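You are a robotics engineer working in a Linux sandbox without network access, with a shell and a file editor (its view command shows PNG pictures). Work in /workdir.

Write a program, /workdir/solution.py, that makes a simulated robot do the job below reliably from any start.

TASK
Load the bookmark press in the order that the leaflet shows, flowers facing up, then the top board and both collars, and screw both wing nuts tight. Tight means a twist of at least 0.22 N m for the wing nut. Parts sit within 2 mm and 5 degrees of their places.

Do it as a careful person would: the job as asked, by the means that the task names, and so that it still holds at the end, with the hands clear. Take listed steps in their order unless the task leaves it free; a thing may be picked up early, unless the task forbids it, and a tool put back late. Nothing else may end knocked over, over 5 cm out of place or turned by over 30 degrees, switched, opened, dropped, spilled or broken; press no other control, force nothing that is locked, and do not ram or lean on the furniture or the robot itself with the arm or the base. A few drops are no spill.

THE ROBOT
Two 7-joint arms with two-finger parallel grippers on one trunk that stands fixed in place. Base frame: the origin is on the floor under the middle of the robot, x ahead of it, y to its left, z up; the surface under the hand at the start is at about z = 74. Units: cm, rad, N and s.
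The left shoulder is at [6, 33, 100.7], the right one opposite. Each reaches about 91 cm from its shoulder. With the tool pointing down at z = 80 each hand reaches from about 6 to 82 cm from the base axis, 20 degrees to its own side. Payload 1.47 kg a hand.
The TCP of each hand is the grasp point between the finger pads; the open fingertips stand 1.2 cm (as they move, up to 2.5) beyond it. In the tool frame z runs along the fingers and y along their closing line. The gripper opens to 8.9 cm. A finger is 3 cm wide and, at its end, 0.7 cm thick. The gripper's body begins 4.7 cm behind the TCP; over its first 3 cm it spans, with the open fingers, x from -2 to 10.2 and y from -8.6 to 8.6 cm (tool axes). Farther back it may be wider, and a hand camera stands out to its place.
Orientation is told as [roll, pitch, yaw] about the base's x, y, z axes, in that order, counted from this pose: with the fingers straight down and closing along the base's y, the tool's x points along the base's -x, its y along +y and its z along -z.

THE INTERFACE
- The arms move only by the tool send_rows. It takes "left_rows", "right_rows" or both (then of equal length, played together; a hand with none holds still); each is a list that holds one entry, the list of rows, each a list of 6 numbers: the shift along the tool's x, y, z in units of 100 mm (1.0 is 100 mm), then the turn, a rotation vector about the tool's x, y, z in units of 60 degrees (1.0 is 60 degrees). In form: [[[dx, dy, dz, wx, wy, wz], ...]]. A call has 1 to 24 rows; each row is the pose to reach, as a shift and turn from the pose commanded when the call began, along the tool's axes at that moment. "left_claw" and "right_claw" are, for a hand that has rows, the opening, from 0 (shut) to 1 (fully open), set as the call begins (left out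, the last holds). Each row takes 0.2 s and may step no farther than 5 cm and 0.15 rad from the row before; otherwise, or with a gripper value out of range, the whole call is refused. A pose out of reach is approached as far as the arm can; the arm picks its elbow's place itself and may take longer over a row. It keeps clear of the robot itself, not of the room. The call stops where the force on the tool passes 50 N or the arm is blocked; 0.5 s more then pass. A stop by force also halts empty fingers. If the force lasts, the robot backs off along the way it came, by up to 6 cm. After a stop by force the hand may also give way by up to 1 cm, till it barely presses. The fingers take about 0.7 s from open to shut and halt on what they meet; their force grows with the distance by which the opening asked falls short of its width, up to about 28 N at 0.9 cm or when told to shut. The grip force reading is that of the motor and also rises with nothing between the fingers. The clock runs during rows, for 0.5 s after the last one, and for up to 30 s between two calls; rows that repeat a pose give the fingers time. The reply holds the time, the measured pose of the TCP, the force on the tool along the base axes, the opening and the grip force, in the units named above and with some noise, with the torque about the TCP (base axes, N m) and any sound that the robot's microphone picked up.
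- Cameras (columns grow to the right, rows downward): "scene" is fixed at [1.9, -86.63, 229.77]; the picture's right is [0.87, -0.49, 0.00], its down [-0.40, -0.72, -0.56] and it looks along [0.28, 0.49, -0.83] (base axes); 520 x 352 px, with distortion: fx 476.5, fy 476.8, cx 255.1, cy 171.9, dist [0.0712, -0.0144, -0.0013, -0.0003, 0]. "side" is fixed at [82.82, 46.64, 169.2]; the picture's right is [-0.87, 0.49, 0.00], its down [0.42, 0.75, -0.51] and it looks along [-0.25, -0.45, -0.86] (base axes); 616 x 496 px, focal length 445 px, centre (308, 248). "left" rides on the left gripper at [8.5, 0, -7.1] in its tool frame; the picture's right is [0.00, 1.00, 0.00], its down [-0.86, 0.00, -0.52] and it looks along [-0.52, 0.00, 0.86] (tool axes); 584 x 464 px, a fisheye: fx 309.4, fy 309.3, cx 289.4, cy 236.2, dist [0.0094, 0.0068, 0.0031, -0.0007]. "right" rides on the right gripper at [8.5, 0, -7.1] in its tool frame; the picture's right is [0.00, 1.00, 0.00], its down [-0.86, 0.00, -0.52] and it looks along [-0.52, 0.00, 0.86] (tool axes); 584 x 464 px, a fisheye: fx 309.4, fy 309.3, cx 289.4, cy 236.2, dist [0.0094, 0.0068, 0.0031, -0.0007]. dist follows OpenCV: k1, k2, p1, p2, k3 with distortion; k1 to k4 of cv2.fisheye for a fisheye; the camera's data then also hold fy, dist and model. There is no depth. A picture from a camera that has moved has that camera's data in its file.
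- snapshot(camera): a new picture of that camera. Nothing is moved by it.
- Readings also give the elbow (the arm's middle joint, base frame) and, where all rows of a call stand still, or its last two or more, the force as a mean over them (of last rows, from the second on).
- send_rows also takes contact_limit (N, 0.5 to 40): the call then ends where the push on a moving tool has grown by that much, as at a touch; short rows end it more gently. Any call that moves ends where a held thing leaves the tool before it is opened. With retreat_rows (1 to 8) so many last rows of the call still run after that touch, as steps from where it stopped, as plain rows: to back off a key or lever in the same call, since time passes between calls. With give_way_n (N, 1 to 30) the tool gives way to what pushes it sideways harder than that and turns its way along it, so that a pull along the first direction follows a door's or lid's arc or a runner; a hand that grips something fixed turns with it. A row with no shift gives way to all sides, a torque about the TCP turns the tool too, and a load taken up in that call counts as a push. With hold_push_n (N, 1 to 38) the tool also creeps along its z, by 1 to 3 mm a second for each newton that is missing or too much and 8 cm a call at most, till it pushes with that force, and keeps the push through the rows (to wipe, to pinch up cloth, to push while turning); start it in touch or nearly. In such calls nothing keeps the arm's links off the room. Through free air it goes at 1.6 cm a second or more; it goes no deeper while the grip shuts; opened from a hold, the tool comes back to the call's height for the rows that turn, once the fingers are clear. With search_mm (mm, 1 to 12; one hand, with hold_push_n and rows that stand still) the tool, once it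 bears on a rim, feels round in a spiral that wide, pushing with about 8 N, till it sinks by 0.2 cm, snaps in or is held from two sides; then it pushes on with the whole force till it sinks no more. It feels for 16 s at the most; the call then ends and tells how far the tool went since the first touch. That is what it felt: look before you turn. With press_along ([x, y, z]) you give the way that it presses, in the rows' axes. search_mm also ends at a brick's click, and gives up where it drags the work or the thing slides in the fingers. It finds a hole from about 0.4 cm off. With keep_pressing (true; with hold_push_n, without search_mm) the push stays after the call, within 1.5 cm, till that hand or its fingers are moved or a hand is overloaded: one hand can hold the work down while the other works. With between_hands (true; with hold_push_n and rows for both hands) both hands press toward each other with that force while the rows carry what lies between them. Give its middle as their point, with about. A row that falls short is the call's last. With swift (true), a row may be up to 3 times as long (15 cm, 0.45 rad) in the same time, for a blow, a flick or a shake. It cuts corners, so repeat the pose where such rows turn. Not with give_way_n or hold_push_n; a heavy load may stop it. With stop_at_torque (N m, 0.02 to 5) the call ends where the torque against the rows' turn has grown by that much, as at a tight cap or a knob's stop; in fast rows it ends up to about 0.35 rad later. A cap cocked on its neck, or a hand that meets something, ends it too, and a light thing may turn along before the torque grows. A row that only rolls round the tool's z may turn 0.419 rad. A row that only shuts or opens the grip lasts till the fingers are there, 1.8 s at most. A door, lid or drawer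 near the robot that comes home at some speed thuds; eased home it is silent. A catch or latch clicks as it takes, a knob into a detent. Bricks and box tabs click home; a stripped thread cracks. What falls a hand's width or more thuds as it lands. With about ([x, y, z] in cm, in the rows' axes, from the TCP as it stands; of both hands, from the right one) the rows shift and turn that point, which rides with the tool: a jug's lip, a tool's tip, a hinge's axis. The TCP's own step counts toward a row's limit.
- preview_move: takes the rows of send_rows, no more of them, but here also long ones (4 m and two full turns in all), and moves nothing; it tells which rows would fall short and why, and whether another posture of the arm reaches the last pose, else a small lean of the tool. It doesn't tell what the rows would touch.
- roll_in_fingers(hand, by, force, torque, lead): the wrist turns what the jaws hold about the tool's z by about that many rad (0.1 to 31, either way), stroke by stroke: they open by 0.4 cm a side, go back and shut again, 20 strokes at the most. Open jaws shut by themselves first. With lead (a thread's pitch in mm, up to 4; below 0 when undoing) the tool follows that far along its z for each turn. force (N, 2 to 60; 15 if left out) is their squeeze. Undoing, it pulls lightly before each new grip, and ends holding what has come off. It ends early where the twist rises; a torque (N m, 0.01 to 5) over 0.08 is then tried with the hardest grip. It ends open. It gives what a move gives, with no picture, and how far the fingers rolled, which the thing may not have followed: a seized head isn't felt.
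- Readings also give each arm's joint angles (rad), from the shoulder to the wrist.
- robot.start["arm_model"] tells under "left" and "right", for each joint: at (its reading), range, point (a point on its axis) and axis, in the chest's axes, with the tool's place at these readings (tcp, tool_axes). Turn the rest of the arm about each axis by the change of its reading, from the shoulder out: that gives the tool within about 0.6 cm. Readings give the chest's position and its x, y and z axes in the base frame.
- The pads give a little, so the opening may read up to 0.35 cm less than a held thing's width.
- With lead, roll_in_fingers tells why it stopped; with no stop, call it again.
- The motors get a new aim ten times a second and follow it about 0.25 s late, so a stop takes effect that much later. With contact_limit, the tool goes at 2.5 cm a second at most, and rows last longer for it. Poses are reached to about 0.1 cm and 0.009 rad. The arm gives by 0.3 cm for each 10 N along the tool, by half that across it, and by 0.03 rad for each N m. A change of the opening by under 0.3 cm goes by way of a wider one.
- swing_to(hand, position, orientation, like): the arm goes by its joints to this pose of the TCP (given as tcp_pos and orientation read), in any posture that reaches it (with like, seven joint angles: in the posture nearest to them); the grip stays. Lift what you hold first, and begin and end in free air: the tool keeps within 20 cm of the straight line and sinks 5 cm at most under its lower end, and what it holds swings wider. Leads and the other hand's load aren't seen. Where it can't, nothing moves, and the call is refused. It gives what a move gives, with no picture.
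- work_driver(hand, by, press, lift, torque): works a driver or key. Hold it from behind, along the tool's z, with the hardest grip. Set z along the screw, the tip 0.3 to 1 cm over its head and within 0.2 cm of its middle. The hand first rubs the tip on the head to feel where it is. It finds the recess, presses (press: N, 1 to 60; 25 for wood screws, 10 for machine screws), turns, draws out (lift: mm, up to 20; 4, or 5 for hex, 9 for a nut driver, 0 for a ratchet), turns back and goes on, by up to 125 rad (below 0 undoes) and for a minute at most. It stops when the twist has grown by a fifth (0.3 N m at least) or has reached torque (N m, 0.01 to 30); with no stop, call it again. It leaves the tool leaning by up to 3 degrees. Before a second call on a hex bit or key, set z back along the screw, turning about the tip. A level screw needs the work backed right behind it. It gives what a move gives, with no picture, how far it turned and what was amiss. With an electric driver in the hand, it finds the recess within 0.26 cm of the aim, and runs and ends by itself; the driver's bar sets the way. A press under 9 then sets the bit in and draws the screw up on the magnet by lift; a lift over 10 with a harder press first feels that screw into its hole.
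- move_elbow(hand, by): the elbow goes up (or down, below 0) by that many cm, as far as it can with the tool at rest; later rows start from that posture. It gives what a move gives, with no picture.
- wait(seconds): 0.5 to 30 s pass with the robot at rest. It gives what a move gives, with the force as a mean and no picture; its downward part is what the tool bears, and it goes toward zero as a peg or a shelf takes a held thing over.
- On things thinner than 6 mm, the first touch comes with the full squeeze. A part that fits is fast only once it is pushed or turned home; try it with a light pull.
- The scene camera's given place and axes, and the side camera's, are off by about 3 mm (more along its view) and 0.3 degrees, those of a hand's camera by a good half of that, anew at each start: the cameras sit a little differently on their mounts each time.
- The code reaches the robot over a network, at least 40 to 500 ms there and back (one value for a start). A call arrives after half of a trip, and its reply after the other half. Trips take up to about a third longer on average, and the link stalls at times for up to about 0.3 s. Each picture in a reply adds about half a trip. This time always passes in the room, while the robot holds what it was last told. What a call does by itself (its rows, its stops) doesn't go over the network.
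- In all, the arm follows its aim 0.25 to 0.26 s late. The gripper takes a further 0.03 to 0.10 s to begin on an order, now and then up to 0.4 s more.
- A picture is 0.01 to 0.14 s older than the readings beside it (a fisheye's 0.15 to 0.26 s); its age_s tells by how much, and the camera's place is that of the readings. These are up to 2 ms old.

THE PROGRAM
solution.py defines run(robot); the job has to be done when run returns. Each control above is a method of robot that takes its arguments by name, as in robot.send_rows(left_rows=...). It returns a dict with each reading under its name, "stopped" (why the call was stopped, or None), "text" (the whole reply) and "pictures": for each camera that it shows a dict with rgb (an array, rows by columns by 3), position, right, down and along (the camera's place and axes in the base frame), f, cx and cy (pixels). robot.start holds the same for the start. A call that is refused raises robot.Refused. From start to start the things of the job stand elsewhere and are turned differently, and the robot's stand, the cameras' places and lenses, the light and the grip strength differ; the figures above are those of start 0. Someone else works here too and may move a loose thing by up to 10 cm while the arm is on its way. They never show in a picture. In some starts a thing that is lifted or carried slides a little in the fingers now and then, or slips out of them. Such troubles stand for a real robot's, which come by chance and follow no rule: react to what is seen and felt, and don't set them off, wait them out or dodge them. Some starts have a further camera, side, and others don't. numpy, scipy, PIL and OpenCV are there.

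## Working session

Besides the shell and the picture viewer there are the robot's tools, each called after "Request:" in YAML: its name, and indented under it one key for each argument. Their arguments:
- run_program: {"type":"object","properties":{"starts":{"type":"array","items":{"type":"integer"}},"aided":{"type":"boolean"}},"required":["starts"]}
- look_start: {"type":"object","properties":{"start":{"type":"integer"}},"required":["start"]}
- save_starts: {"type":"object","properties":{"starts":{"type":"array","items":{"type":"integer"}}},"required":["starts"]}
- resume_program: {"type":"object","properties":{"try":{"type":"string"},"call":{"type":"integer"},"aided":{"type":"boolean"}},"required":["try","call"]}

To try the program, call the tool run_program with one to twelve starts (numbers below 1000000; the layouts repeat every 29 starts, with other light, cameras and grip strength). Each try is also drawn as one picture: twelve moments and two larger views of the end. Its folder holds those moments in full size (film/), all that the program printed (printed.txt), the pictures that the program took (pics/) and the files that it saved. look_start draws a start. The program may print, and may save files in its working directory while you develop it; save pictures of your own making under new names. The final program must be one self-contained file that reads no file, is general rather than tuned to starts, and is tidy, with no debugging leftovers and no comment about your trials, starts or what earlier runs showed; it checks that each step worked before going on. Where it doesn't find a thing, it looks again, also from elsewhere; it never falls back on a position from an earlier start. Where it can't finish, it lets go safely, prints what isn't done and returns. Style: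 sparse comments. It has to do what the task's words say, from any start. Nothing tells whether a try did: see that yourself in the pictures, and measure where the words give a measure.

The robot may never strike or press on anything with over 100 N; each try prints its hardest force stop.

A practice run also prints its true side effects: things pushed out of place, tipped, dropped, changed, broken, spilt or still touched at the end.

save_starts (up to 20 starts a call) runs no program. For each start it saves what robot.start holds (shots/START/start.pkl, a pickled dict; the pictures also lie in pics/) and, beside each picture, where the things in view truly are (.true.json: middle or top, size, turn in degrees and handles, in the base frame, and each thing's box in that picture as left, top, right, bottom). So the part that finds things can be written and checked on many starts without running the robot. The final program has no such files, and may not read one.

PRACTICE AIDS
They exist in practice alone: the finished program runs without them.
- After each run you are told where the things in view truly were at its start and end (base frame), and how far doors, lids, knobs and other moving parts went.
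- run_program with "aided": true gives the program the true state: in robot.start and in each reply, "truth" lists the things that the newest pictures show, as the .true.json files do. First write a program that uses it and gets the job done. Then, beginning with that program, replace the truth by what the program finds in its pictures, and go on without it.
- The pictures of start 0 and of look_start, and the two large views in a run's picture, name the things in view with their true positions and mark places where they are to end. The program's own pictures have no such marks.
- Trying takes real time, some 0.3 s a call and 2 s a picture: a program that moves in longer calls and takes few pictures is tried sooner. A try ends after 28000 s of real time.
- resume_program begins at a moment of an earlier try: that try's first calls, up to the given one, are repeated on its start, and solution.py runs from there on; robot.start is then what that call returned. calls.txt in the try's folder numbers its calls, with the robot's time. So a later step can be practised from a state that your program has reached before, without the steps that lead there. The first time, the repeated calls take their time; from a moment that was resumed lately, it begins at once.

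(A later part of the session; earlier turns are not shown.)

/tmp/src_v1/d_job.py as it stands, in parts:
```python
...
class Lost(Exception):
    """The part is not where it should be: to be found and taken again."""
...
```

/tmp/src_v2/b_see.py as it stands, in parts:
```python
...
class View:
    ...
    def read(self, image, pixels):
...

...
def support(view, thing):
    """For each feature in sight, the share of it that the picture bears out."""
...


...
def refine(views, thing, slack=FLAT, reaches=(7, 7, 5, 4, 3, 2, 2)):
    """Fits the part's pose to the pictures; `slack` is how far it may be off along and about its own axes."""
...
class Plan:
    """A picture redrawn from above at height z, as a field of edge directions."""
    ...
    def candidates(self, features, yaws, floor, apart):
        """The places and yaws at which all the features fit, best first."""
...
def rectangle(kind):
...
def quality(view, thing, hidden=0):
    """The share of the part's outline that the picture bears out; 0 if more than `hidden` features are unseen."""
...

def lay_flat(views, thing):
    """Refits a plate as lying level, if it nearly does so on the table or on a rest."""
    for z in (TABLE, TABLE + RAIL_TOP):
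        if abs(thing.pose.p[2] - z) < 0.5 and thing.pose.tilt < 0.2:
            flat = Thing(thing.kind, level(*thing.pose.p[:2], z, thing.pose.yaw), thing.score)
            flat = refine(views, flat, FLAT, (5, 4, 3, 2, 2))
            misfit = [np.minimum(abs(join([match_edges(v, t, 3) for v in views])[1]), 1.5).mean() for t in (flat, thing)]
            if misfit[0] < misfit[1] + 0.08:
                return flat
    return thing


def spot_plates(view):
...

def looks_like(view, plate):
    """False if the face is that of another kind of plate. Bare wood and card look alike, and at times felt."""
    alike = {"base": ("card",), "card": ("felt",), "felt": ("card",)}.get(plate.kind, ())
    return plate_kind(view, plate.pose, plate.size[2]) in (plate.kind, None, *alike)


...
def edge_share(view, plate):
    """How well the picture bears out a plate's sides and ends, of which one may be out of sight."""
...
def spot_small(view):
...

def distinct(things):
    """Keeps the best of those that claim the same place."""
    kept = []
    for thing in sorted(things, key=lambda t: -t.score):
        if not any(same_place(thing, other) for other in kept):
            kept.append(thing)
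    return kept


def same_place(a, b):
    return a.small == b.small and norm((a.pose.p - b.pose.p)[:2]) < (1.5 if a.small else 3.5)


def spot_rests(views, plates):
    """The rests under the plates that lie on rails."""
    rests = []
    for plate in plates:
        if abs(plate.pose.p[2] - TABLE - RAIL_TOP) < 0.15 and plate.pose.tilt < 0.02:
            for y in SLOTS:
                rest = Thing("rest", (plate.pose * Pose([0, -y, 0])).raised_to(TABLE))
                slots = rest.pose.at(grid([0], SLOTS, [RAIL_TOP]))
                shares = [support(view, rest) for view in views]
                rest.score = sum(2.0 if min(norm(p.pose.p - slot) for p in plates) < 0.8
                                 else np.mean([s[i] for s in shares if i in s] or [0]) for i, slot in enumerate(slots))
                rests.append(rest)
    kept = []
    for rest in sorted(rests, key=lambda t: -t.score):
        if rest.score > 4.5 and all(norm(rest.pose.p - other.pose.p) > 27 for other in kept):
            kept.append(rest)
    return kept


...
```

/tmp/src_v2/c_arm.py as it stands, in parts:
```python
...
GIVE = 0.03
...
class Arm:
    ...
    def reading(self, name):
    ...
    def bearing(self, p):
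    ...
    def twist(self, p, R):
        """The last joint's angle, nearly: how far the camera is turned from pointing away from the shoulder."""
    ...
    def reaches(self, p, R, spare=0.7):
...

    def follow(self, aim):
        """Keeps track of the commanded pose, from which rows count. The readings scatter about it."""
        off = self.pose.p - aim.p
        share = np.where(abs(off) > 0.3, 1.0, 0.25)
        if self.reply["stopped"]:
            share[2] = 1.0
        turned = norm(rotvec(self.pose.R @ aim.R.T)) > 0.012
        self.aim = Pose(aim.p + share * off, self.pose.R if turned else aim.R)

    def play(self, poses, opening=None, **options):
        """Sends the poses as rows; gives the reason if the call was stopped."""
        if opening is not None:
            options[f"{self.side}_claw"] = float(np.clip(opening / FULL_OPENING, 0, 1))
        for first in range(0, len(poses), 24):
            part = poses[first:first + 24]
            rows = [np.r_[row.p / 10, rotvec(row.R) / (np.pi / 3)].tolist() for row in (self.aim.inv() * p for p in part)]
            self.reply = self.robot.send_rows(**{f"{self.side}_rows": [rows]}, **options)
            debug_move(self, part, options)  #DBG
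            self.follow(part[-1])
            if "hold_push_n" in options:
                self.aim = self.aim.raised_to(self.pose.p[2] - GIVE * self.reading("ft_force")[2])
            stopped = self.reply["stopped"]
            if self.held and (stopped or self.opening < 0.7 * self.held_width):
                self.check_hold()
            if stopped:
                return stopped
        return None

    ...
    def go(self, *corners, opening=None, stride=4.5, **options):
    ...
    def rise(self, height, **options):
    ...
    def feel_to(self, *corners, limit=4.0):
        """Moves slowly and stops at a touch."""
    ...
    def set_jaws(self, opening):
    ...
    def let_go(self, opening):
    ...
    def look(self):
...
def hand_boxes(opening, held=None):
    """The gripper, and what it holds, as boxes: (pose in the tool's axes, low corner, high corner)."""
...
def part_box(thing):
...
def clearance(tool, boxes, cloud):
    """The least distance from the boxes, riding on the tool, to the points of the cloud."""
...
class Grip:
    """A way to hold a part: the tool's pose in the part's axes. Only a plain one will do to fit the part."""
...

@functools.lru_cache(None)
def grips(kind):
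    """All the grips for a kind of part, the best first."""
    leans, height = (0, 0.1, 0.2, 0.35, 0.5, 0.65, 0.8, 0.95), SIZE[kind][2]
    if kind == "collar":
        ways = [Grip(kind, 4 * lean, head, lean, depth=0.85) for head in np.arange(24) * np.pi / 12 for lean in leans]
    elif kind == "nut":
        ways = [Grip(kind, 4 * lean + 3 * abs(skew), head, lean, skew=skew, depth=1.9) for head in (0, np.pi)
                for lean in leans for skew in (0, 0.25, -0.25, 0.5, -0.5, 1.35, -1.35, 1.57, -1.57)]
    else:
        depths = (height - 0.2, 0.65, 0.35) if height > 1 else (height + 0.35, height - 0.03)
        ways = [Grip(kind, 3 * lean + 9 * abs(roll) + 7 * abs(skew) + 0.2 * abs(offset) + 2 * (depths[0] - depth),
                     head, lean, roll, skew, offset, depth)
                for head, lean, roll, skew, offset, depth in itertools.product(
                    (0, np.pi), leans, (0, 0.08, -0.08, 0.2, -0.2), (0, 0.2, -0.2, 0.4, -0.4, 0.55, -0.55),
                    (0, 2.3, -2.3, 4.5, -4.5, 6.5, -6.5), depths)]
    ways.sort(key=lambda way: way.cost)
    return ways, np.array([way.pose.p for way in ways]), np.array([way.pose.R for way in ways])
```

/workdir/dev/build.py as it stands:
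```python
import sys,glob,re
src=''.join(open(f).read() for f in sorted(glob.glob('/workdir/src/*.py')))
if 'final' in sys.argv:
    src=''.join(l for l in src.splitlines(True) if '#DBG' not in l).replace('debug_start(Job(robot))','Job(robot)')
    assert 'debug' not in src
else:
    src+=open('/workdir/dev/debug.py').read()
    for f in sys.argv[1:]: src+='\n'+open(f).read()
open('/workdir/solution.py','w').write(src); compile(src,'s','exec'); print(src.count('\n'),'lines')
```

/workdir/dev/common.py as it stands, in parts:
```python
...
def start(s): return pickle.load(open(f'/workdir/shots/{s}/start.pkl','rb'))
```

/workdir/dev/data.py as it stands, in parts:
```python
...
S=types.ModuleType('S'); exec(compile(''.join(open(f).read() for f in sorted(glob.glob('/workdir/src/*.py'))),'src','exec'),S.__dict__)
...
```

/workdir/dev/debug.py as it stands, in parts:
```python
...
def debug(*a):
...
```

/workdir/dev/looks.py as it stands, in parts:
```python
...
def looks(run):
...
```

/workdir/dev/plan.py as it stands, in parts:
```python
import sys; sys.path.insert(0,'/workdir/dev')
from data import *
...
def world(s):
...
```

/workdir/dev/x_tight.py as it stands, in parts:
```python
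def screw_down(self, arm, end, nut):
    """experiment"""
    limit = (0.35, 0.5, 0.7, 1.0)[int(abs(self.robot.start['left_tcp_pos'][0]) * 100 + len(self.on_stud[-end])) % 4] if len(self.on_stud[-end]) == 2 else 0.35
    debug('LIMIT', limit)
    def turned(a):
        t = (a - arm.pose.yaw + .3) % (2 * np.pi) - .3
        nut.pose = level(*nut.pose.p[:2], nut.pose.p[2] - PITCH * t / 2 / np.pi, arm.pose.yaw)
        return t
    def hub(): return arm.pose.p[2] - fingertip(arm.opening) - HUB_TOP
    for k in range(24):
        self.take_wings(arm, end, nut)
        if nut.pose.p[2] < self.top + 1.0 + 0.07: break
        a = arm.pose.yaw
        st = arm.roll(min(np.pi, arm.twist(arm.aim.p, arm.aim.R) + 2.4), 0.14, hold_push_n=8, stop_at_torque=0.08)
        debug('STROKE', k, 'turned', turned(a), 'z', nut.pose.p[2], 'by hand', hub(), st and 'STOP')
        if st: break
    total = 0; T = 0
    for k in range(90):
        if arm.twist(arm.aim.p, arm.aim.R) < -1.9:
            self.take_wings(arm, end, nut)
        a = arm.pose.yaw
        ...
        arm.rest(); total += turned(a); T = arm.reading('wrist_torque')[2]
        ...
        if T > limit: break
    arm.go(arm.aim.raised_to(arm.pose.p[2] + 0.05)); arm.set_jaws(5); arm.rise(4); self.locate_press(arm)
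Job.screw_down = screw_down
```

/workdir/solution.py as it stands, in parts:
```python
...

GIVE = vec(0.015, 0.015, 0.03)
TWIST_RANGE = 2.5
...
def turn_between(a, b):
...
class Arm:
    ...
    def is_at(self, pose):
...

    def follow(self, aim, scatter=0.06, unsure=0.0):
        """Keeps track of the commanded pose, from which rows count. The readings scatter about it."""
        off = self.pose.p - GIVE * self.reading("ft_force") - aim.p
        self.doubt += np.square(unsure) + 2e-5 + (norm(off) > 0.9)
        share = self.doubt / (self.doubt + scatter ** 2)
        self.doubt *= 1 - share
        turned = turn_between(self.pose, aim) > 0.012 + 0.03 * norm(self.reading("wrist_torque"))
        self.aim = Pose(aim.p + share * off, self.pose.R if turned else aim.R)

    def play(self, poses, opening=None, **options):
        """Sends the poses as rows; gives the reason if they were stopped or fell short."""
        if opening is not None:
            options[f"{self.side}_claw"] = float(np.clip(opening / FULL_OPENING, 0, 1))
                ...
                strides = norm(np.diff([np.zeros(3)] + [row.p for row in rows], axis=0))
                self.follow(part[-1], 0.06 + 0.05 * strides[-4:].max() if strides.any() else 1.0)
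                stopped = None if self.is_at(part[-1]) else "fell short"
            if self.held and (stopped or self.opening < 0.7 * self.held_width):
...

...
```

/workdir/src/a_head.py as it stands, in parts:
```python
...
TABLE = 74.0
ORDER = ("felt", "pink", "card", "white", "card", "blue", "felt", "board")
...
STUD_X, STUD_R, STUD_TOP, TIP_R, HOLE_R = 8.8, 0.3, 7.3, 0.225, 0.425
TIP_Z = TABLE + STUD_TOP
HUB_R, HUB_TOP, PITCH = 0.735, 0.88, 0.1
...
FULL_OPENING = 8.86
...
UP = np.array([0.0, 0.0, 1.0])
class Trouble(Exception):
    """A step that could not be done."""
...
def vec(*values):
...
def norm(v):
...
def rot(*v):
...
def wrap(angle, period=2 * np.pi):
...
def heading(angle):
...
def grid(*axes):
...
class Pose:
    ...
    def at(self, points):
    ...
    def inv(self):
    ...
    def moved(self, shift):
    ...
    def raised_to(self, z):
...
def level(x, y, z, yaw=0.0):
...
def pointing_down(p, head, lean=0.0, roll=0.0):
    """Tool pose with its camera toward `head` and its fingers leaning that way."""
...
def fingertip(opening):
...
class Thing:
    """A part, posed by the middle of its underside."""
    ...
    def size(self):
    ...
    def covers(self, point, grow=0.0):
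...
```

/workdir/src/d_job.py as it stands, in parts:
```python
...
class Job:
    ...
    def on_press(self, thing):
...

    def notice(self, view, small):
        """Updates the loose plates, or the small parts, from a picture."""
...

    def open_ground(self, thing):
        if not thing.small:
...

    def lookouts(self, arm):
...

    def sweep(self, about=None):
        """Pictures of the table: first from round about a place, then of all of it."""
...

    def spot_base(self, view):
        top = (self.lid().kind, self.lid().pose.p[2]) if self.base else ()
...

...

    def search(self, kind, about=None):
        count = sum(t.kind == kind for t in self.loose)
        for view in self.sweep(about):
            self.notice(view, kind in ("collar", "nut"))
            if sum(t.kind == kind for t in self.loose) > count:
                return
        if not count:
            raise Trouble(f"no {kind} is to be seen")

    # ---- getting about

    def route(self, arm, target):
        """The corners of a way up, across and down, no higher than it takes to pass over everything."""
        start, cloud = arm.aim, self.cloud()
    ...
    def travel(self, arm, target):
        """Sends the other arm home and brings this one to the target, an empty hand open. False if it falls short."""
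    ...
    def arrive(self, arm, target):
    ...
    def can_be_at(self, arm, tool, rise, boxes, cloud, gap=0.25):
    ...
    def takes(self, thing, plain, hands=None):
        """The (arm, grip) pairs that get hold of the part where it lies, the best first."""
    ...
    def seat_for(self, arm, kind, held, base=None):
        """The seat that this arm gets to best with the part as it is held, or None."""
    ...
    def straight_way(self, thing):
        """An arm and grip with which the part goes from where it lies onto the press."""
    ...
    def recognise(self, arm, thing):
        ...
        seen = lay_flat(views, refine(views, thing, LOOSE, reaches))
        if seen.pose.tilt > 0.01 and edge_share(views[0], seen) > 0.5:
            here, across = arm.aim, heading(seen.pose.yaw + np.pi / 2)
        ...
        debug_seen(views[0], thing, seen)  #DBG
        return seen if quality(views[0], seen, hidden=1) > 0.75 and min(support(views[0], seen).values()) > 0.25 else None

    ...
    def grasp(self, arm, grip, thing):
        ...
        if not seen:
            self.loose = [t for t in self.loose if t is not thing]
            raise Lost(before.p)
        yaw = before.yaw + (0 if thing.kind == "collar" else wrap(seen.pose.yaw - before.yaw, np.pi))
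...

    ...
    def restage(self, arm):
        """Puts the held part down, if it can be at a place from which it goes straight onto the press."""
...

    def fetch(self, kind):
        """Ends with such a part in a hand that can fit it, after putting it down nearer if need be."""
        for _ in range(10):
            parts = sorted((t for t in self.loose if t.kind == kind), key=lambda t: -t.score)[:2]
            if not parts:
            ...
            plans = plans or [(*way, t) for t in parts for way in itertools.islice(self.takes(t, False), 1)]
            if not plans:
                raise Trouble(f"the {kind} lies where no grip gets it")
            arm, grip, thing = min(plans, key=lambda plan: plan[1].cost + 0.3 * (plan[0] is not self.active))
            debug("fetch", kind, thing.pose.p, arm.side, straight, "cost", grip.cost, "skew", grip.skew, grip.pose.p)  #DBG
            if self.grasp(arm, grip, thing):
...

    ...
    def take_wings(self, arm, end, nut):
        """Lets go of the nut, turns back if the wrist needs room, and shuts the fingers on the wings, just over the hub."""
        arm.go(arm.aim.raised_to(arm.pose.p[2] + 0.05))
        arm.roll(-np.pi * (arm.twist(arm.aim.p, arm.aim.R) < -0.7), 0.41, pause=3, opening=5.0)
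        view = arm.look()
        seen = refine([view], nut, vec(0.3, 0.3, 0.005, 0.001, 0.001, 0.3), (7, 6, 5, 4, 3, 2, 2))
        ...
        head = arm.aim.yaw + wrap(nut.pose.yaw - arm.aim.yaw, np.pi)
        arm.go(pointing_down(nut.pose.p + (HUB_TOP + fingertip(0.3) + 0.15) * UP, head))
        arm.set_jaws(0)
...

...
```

View /workdir/view/a.png

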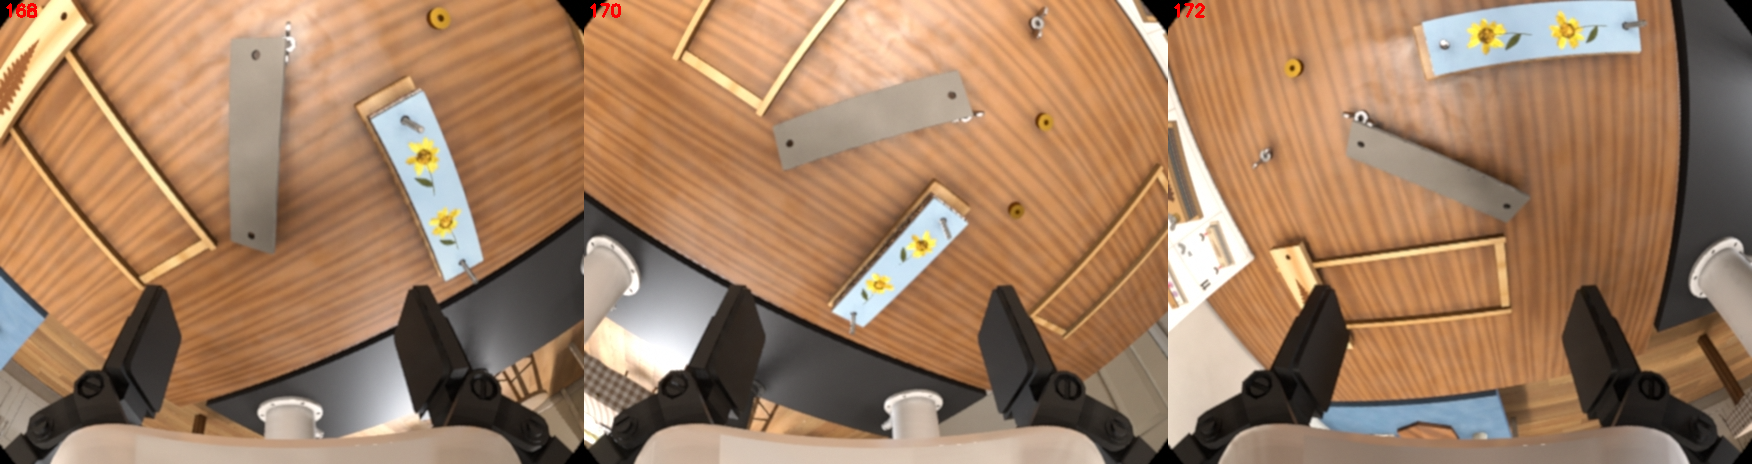

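```bash
cd /workdir; python - <<'EOF'
def edit(p):
    global s,path; path=p; s=open(p).read()
def save(): open(path,'w').write(s)
def sub(a,b,new):
    global s
    i=s.index(a); j=s.index(b,i) if b else len(s)
    s=s[:i]+new+s[j:]
def rep(a,b):
    global s
    assert a in s,a
    s=s.replace(a,b)
edit('src/c_arm.py')
rep("GIVE = vec(0.015, 0.015, 0.03)","GIVE = vec(0.015, 0.015, 0.05)")
sub("    def follow(","    def play(",'''    def follow(self, aim, scatter=0.06, unsure=0.0):
        """Keeps track of the commanded pose, from which rows count. The readings scatter about it."""
        force = self.reading("ft_force")
        force = force * (norm(force) > 2.5)
        off = self.pose.p - GIVE * force - aim.p
        self.doubt += np.square(unsure) + 2e-5 + (norm(off) > 0.9)
        share = self.doubt / (self.doubt + scatter ** 2) * (1.0 if not force.any() else UP * (np.max(unsure) > 0.5))
        self.doubt = self.doubt * (1 - share) + np.square(0.03 * force[2])
        turned = turn_between(self.pose, aim) > 0.012 + 0.05 * norm(self.reading("wrist_torque"))
        self.aim = Pose(aim.p + share * off, self.pose.R if turned else aim.R)

''')
rep('''self.follow(part[-1], 0.06 + 0.05 * strides[-4:].max() if strides.any() else 1.0)''','''self.follow(part[-1], 0.06 + 0.05 * strides[-4:].max() if strides.any() else 0.2)''')
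rep('''                stopped = None if self.is_at(part[-1]) else "fell short"''','''                stopped = None if self.is_at(part[-1]) or not strides.any() else "fell short"''')
save()

edit('src/b_see.py')
rep('''def looks_like(view, plate):''','''def spot_fallen(views, kind, about):
    """Plates of that kind round about a place, however they lie."""
    found = []
    for view in views:
        places = Plan(view, TABLE + 2, 0.3, 0.07).candidates(rectangle(kind), np.arange(60) * np.pi / 60, 0.12, 1.8)
        for (_, p, yaw), roll in itertools.product(places, (0, 0.55, -0.55)):
            if norm((p - about)[:2]) < 16:
                guess = Thing(kind, level(*p, yaw) * Pose([0, 0, -0.4], rot(roll, 0, 0)))
                plate = refine(views, guess, vec(9, 9, 2, 0.4, 0.2, 1), (16, 14, 12, 10, 8, 6, 4, 3, 2))
                plate.score = np.mean([quality(other, plate, 3) for other in views])
                found += [plate] * (plate.score > 0.65)
    found = [lay_flat(views, plate) for plate in distinct(found, coincide)]
    return [plate for plate in found if sum(looks_like(view, plate) for view in views) > len(views) / 2]


def looks_like(view, plate):''')
sub("def distinct(","def spot_rests",'''def same_place(a, b):
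    return a.small == b.small and norm((a.pose.p - b.pose.p)[:2]) < (1.5 if a.small else 3.5)


def coincide(a, b):
    return norm(a.pose.p - b.pose.p) < 0.8 and abs(wrap(a.pose.yaw - b.pose.yaw, np.pi)) < 0.06


def distinct(things, same=same_place):
    """Keeps the best of those that claim the same place."""
    kept = []
    for thing in sorted(things, key=lambda t: -t.score):
        if not any(same(thing, other) for other in kept):
            kept.append(thing)
    return kept


''')
rep('''def lay_flat(views''','''def borne_out(view, plate):
    return quality(view, plate, hidden=1) > 0.75 and min(support(view, plate).values()) > 0.25


def lay_flat(views''')
save()

edit('src/d_job.py')
sub("    def notice(","    def open_ground",'''    def notice(self, found):
        """Takes sightings into the list of loose parts."""
        for thing in found:
            twins = [t for t in self.loose if same_place(t, thing) and (t.kind == thing.kind or t.small or coincide(t, thing))]
            mistaken = any(t.kind != thing.kind and t.score > thing.score for t in twins)
            if self.open_ground(thing) and not (mistaken or self.on_press(thing)):
                self.loose = [t for t in self.loose if t not in twins] + [thing]

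    def forget(self, thing):
        self.loose = [t for t in self.loose if t is not thing]

    def parts(self, kind):
        return sorted((t for t in self.loose if t.kind == kind), key=lambda t: -t.score)

''')
rep('''            self.loose = [t for t in self.loose if t is not thing]
            raise Lost''','''            self.forget(thing)
            raise Lost''')
rep('''        self.loose = [t for t in self.loose if t is not thing]
        if thing.small:''','''        self.forget(thing)
        if thing.small:''')
sub("    def sweep(","    def spot_base",'''    def views_round(self, about):
        """Pictures of a place from three sides."""
        arm = min(self.arms, key=lambda a: norm(about - a.shoulder))
        for turn, height in ((0, 22), (1.2, 26), (-1.2, 26)):
            for lean in np.arange(0, 0.9, 0.15):
                head = arm.bearing(about) + (0 if lean else turn)
                pose = pointing_down(np.r_[about[:2], TABLE + height] - 28 * lean * heading(head + turn / 3), head, lean)
                if arm.reaches(pose.p, pose.R) and clearance(pose, hand_boxes(FULL_OPENING), self.cloud()) > 2:
                    self.travel(arm, pose)
                    yield arm.look()
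                    break

    def sweep(self, about=None):
        """Pictures of the table: first from round about a place, then of all of it."""
        if about is not None:
            yield from self.views_round(about)
        for shift in ([0, 0, 0], [-6, 7, -7]):
            for arm in sorted(self.arms, key=lambda a: a is not self.active):
                for pose in self.lookouts(arm):
                    self.travel(arm, pose.moved(vec(*shift) * [1, arm.sign, 1]))
                    yield arm.look()

''')
sub("    def search(","    # ---- getting about",'''    def search(self, kind, about=None):
        """Looks about until one more part of that kind is known."""
        count, small = len(self.parts(kind)), kind in ("collar", "nut")
        if about is not None and not small:
            self.notice(spot_fallen(list(self.views_round(about)), kind, about))
        views = self.sweep(about if small else None)
        while len(self.parts(kind)) <= count and (view := next(views, None)):
            self.notice(spot_small(view) if small else spot_plates(view))
        debug("searched", kind, [(t.pose.p, t.pose.tilt, t.score) for t in self.parts(kind)])  #DBG
        if not self.parts(kind):
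            raise Trouble(f"no {kind} is to be seen")

''')
rep("        if seen.pose.tilt > 0.01 and edge_share(views[0], seen) > 0.5:","        if seen.pose.tilt > 0.01 or not borne_out(views[0], seen):")
rep("        return seen if quality(views[0], seen, hidden=1) > 0.75 and min(support(views[0], seen).values()) > 0.25 else None","        return seen if any(borne_out(view, seen) for view in views) else None")
rep('''            parts = sorted((t for t in self.loose if t.kind == kind), key=lambda t: -t.score)[:2]''','''            parts = self.parts(kind)[:2]''')
rep('''                raise Trouble(f"the {kind} lies where no grip gets it")''','''                self.drag_clear(parts[0])''')
rep('''    def fetch(self, kind):''','''    def drag_clear(self, thing):
        """Draws a part that no grip gets into the open, with the shut fingertips pressing on it."""
        cloud, flat = self.cloud(thing), level(*thing.pose.p[:2], TABLE, thing.pose.yaw)
        room = [part_box(Thing(thing.kind, Pose([0, 0, 0])))]

        def overlap(shift):
            return Thing(thing.kind, flat.moved(shift)).covers(cloud).sum()

        shifts = [far * heading(way) for far, way in grid([2, 3.5, 5, 7, 9, 12], np.arange(16) * np.pi / 8)]
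        shifts = (shift for shift in shifts if clearance(flat.moved(shift), room, cloud) > 1.8
                  and overlap(0 * shift) >= overlap(shift / 3) >= overlap(shift * 2 / 3))
        offsets = [0] if thing.small else [0, 3, -3, 6, -6]
        for shift in shifts:
            for x, turn, arm in itertools.product(offsets, np.arange(4) * np.pi / 2, self.arms):
                tool = pointing_down(thing.pose.at([x, 0, thing.size[2]]) + fingertip(0) * UP, flat.yaw + turn)
                last = tool.moved(shift).raised_to(TABLE + thing.size[2] + fingertip(0))
                if all(self.can_be_at(arm, pose, 5, hand_boxes(0), cloud) for pose in (tool, last)):
                    debug("drag", thing.kind, thing.pose.p, thing.pose.tilt, shift, x, turn, arm.side)  #DBG
                    self.arrive(arm, tool.moved(6 * UP))
                    arm.go(tool.moved(2 * UP), opening=0, stride=1)
                    arm.feel_to(tool.moved(-1.5 * UP), limit=2)
                    arm.play([arm.aim.moved(t * shift) for t in np.linspace(-0.15, 1, 24).clip(0)], hold_push_n=5)
                    arm.rise(5, stride=1)
                    self.forget(thing)
                    raise Lost(flat.p + shift)
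        raise Trouble(f"the {thing.kind} lies where no grip gets it")

    def fetch(self, kind):''')
rep('''        arm.go(arm.aim.raised_to(arm.pose.p[2] + 0.05))
        arm.roll(-np.pi * (arm.twist(arm.aim.p, arm.aim.R) < -0.7), 0.41, pause=3, opening=5.0)
''','''        arm.go(arm.aim.raised_to(arm.pose.p[2]))
        arm.roll(-np.pi * (arm.twist(arm.aim.p, arm.aim.R) < -0.7), 0.41, pause=3, opening=7.0)
''')
rep('''        arm.go(pointing_down(nut.pose.p + (HUB_TOP + fingertip(0.3) + 0.15) * UP, head))''','''        arm.go(pointing_down(nut.pose.p + (HUB_TOP + fingertip(0.3) + 0.3) * UP, head))''')
save()
EOF
cat > dev/x_drop.py <<'EOF'
_RNG = {}
def _start_no(job):
    import re
    m = re.search(r'start(\d+)', os.getcwd()); debug('cwd', os.getcwd())
    return int(m.group(1)) if m else int(abs(job.robot.start['left_tcp_pos'][0]) * 100)
def _truth(arm):
    for t in arm.reply.get('truth') or []:
        if any(k in t['name'] for k in ('nut', 'collar')): debug('   truth', t)
def _drop(job, arm, rng):
    kind = arm.held.kind
    if arm.held.small:
        seat = job.base.pose * level(rng.uniform(-8, 8), rng.choice([-1, 1]) * rng.uniform(5, 12), STUD_TOP + 1.3)
        p = np.r_[seat.p[:2], seat.p[2] + 2.7]; tool = pointing_down(p, arm.bearing(p) + rng.uniform(-1, 1), rng.uniform(0, .7), rng.uniform(-.5, .5))
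    else:
        seat = job.seat_for(arm, kind, arm.held.pose)
        tool = (seat * level(rng.uniform(-5, 5), rng.uniform(-8, 8), 0, rng.uniform(-.6, .6))).raised_to(TIP_Z + 1.3) * arm.held.pose.inv()
    if not arm.reaches(tool.p, tool.R): return
    job.travel(arm, tool); where = (arm.pose * arm.held.pose).p; debug('INJECT', kind, where)
    arm.let_go(8.8); arm.set_jaws(0)
    return where
_fetch = Job.fetch
def fetch(self, kind):
    arm = _fetch(self, kind); key = (len(self.layers), str(self.on_stud))
    if getattr(self, 'dropper', None) and key not in _RNG:
        _RNG[key] = 1
        where = _drop(self, arm, self.dropper)
        if where is not None: raise Lost(where)
    return arm
Job.fetch = fetch
_survey = Job.survey
def survey(self):
    n = _start_no(self); _survey(self)
    if n % 2: return
    rng = np.random.default_rng(n)
    for kind in ('nut', 'nut', 'collar'):
        try:
            arm = _fetch(self, kind); where = _drop(self, arm, rng)
            if where is None: self.restage(arm); continue
            for v in self.views_round(where): debug('DROPVIEW', kind)
            self.active.reply = self.robot.send_rows(**{self.active.side + '_rows': [[[0] * 6]]}); _truth(self.active)
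        except Lost: pass
    self.dropper = rng
    global ORDER
Job.survey = survey
EOF
sed -i 's/self.top + 1.0 + 0.07/self.top + 1.0 + 0.02/' dev/x_tight.py; sed -i 's/arm.set_jaws(5); arm.rise(4)/arm.set_jaws(7); arm.rise(4)/' dev/x_tight.py
python dev/build.py dev/x_tight.py dev/x_drop.py; sed -n '/def follow/,/def rest/p' src/c_arm.py
```

```text
1690 lines
    def follow(self, aim, scatter=0.06, unsure=0.0):
        """Keeps track of the commanded pose, from which rows count. The readings scatter about it."""
        force = self.reading("ft_force")
        force = force * (norm(force) > 2.5)
        off = self.pose.p - GIVE * force - aim.p
        self.doubt += np.square(unsure) + 2e-5 + (norm(off) > 0.9)
        share = self.doubt / (self.doubt + scatter ** 2) * (1.0 if not force.any() else UP * (np.max(unsure) > 0.5))
        self.doubt = self.doubt * (1 - share) + np.square(0.03 * force[2])
        turned = turn_between(self.pose, aim) > 0.012 + 0.05 * norm(self.reading("wrist_torque"))
        self.aim = Pose(aim.p + share * off, self.pose.R if turned else aim.R)

    def play(self, poses, opening=None, **options):
        """Sends the poses as rows; gives the reason if they were stopped or fell short."""
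        if opening is not None:
            options[f"{self.side}_claw"] = float(np.clip(opening / FULL_OPENING, 0, 1))
        for first in range(0, len(poses), 24):
            part = poses[first:first + 24]
            rows = [self.aim.inv() * pose for pose in part]
            numbers = [np.r_[row.p / 10, rotvec(row.R) / (np.pi / 3)].tolist() for row in rows]
            self.reply = self.robot.send_rows(**{f"{self.side}_rows": [numbers]}, **options)
            stopped = self.reply["stopped"]
            debug_move(self, part, options)  #DBG
            if stopped and "row's line" not in stopped:
                self.aim, self.doubt = self.pose, np.full(3, 1e-3)
            elif stopped or "hold_push_n" in options:
                self.follow(part[-1], 0.06, UP)
            else:
                strides = norm(np.diff([np.zeros(3)] + [row.p for row in rows], axis=0))
                self.follow(part[-1], 0.06 + 0.05 * strides[-4:].max() if strides.any() else 0.2)
                stopped = None if self.is_at(part[-1]) or not strides.any() else "fell short"
            if self.held and (stopped or self.opening < 0.7 * self.held_width):
                self.check_hold()
            if stopped:
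                return stopped
        return None

    def rest(self, seconds=0.5):
```

```bash
cd /workdir; cat > dev/ed.py <<'EOF'
class E:
    def __init__(s,p): s.p='/workdir/'+p; s.s=open(s.p).read()
    def __enter__(s): return s
    def __exit__(s,t,*a):
        if not t: open(s.p,'w').write(s.s)
    def sub(s,a,b,new):
        i=s.s.index(a); j=s.s.index(b,i) if b else len(s.s); s.s=s.s[:i]+new+s.s[j:]
    def rep(s,a,b):
        assert a in s.s,a
        s.s=s.s.replace(a,b)
EOF
python - <<'EOF'
import sys; sys.path.insert(0,'/workdir/dev')
from ed import E
with E('src/c_arm.py') as e:
    e.rep("GIVE = vec(0.015, 0.015, 0.05)","GIVE = 0.05")
    e.sub("    def follow(","    def play(",'''    def follow(self, aim, scatter, unsure=0.0):
        """Keeps track of the commanded pose, from which rows count. The readings scatter about it."""
        off, load = self.pose.p - aim.p, max(0.0, norm(self.reading("ft_force")) - 2)
        self.doubt += np.square(unsure) + 2e-5 + (norm(off) > 0.9 + GIVE * load)
        share = self.doubt / (self.doubt + scatter ** 2 + (0.3 * load) ** 2)
        self.doubt *= 1 - share
        turned = turn_between(self.pose, aim) > 0.012 + 0.05 * norm(self.reading("wrist_torque"))
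        self.aim = Pose(aim.p + share * off, self.pose.R if turned else aim.R)

''')
    e.rep('''                self.follow(part[-1], 0.06, UP)
''','''                push = self.reading("ft_force")[2]
                self.follow(part[-1].raised_to(self.pose.p[2] - GIVE * push), 0.06, (0.06 + 0.03 * push) * UP)
''')
EOF
python dev/build.py dev/x_tight.py dev/x_drop.py; cat > /tmp/t3.py <<'EOF'
import sys; sys.path.insert(0,'/workdir/dev')
from looks import *
import time
L=looks('014_start42'); V=[L(c) for c in (144,146,148)]; t0=time.time()
F=spot_fallen(V,'felt',vec(61.2,1.1,83)); print([(t.pose.p,t.pose.tilt,t.score) for t in F],time.time()-t0)
from plan import world
job=world(13); job.layers=list(ORDER[:6]); job.loose=[t for t in job.loose if t.small or t.kind=='board']; job.notice(F); print([t.kind for t in job.loose])
th=job.parts('felt')[0]; print(job.straight_way(th), [(g.cost,g.skew,g.pose.p) for a,g in itertools.islice(job.takes(th,False),2)])
S.debug=print
def arrive(*a): raise SystemExit
job.arrive=arrive; job.drag_clear(th)
EOF
python /tmp/t3.py
```

```text
1689 linesTraceback (most recent call last):
  File "/tmp/t3.py", line 5, in <module>
    F=spot_fallen(V,'felt',vec(61.2,1.1,83)); print([(t.pose.p,t.pose.tilt,t.score) for t in F],time.time()-t0)
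  File "src", line 443, in spot_fallen
TypeError: can't multiply sequence by non-int of type 'numpy.bool'
```

```bash
cd /workdir; python - <<'EOF'
import sys; sys.path.insert(0,'/workdir/dev')
from ed import E
with E('src/b_see.py') as e:
    e.rep('''                found += [plate] * (plate.score > 0.65)
''','''                if plate.score > 0.65:
                    found.append(plate)
''')
EOF
python dev/build.py dev/x_tight.py dev/x_drop.py; python /tmp/t3.py
```

```text
1690 lines
[(array([62.08,  3.96, 75.6 ]), np.float64(0.5831832491560297), np.float64(0.8272982804232805))] 6.978659629821777
['board', 'collar', 'collar', 'nut', 'nut', 'felt']
None [(6.96, 0.55, array([6.55, 0.03, 2.64])), (7.079999999999999, 0.4, array([ 6.6 , -0.15,  2.52]))]
drag felt [62.08  3.96 75.6 ] 0.5831832491560297 [0.  3.5 0. ] 0 0.0 left
```

```bash
cd /workdir; python - <<'EOF'
import sys; sys.path.insert(0,'/workdir/dev')
from ed import E
with E('src/c_arm.py') as e:
    e.sub('''        ways = [Grip(kind, 3 * lean + 9''','''    ways.sort(''','''        ways = []
        for head, lean, roll, skew, offset, depth in itertools.product(
                (0, np.pi), leans, either_way(0.08, 0.2, 0.4), either_way(0.2, 0.4, 0.55), either_way(2.3, 4.5, 6.5), depths):
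            cost = 3 * lean + 9 * abs(roll) + 7 * abs(skew) + 0.2 * abs(offset) + 2 * (depths[0] - depth)
            if cost < 10.5 and (abs(roll) < 0.3 or not skew):
                ways.append(Grip(kind, cost, head, lean, roll, skew, offset, depth))
''')
    e.rep("for skew in (0, 0.25, -0.25, 0.5, -0.5, 1.35, -1.35, 1.57, -1.57)]","for skew in either_way(0.25, 0.5, 1.35, 1.57)]")
    e.rep('''@functools.lru_cache(None)''','''def either_way(*sizes):
    return [0.0] + [sign * size for size in sizes for sign in (1, -1)]


@functools.lru_cache(None)''')
with E('src/d_job.py') as e:
    e.sub('''            if not plans:
                self.drag_clear''','''            debug("fetch"''','''            plans.sort(key=lambda plan: plan[1].cost + 0.3 * (plan[0] is not self.active))
            if not plans or (plans[0][1].cost > 5 and abs(plans[0][2].pose.R[2, 1]) > 0.3):
                self.drag_clear(plans[0][2] if plans else parts[0])
            if not plans:
                raise Trouble(f"the {kind} lies where no grip gets it")
            arm, grip, thing = plans[0]
''')
    e.rep('''                    raise Lost(flat.p + shift)
        raise Trouble(f"the {thing.kind} lies where no grip gets it")
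''','''                    raise Lost(flat.p + shift)
''')
EOF
python dev/build.py dev/x_tight.py dev/x_drop.py; time python dev/plan.py 22 6 7 11 13 28 1 19
```

```text
1697 lines
22 13s [67.8  8.5] -94 stud spare [7.3 2.4] - pink:c1.1 card:c1.1 felt:re(c3.2 sk0.0 ok) board:re(c9.0 sk-0.6 ok) nut:re(c3.4 sk0.2 ok)
6 1s [37.9  9. ] 33 stud spare [33.2 27.5] - board:re(c4.3 sk0.4 ok) nut:re(c0.4 sk0.0 ok)
7 1s [57.7  8.8] 155 stud spare [ 5.8 23.1] - board:re(c4.5 sk0.2 ok) collar:re(c2.0 sk0.0 ok) nut:re(c0.4 sk0.0 ok)
11 1s [ 48.3 -18.9] -8 stud spare [34.1 18.9] - board:re(c1.8 sk0.0 ok) nut:re(c0.8 sk0.0 ok)
13 1s [59.6 -2.4] 25 stud spare [18.5  2.5] - board:re(c6.5 sk-0.6 ok) collar:re(c2.6 sk0.0 ok) nut:re(c0.8 sk0.0 ok) nut:re(c0.4 sk0.0 ok)
28 1s [61.3  3.3] -71 stud spare [14.9  7.1] - board:re(c3.4 sk0.2 ok) nut:re(c2.0 sk0.0 ok)
1 0s [62.5 11.7] 9 stud spare [18.6  3.6] - felt:c0.5 card:c0.3 felt:c0.3
19 0s [44.7 -8.2] -13 stud spare [30.8 19. ] - nut:re(c1.4 sk0.0 ok) nut:re(c5.3 sk0.5 ok)
real	0m17.576s
user	0m17.252s
sys	0m0.472s
```

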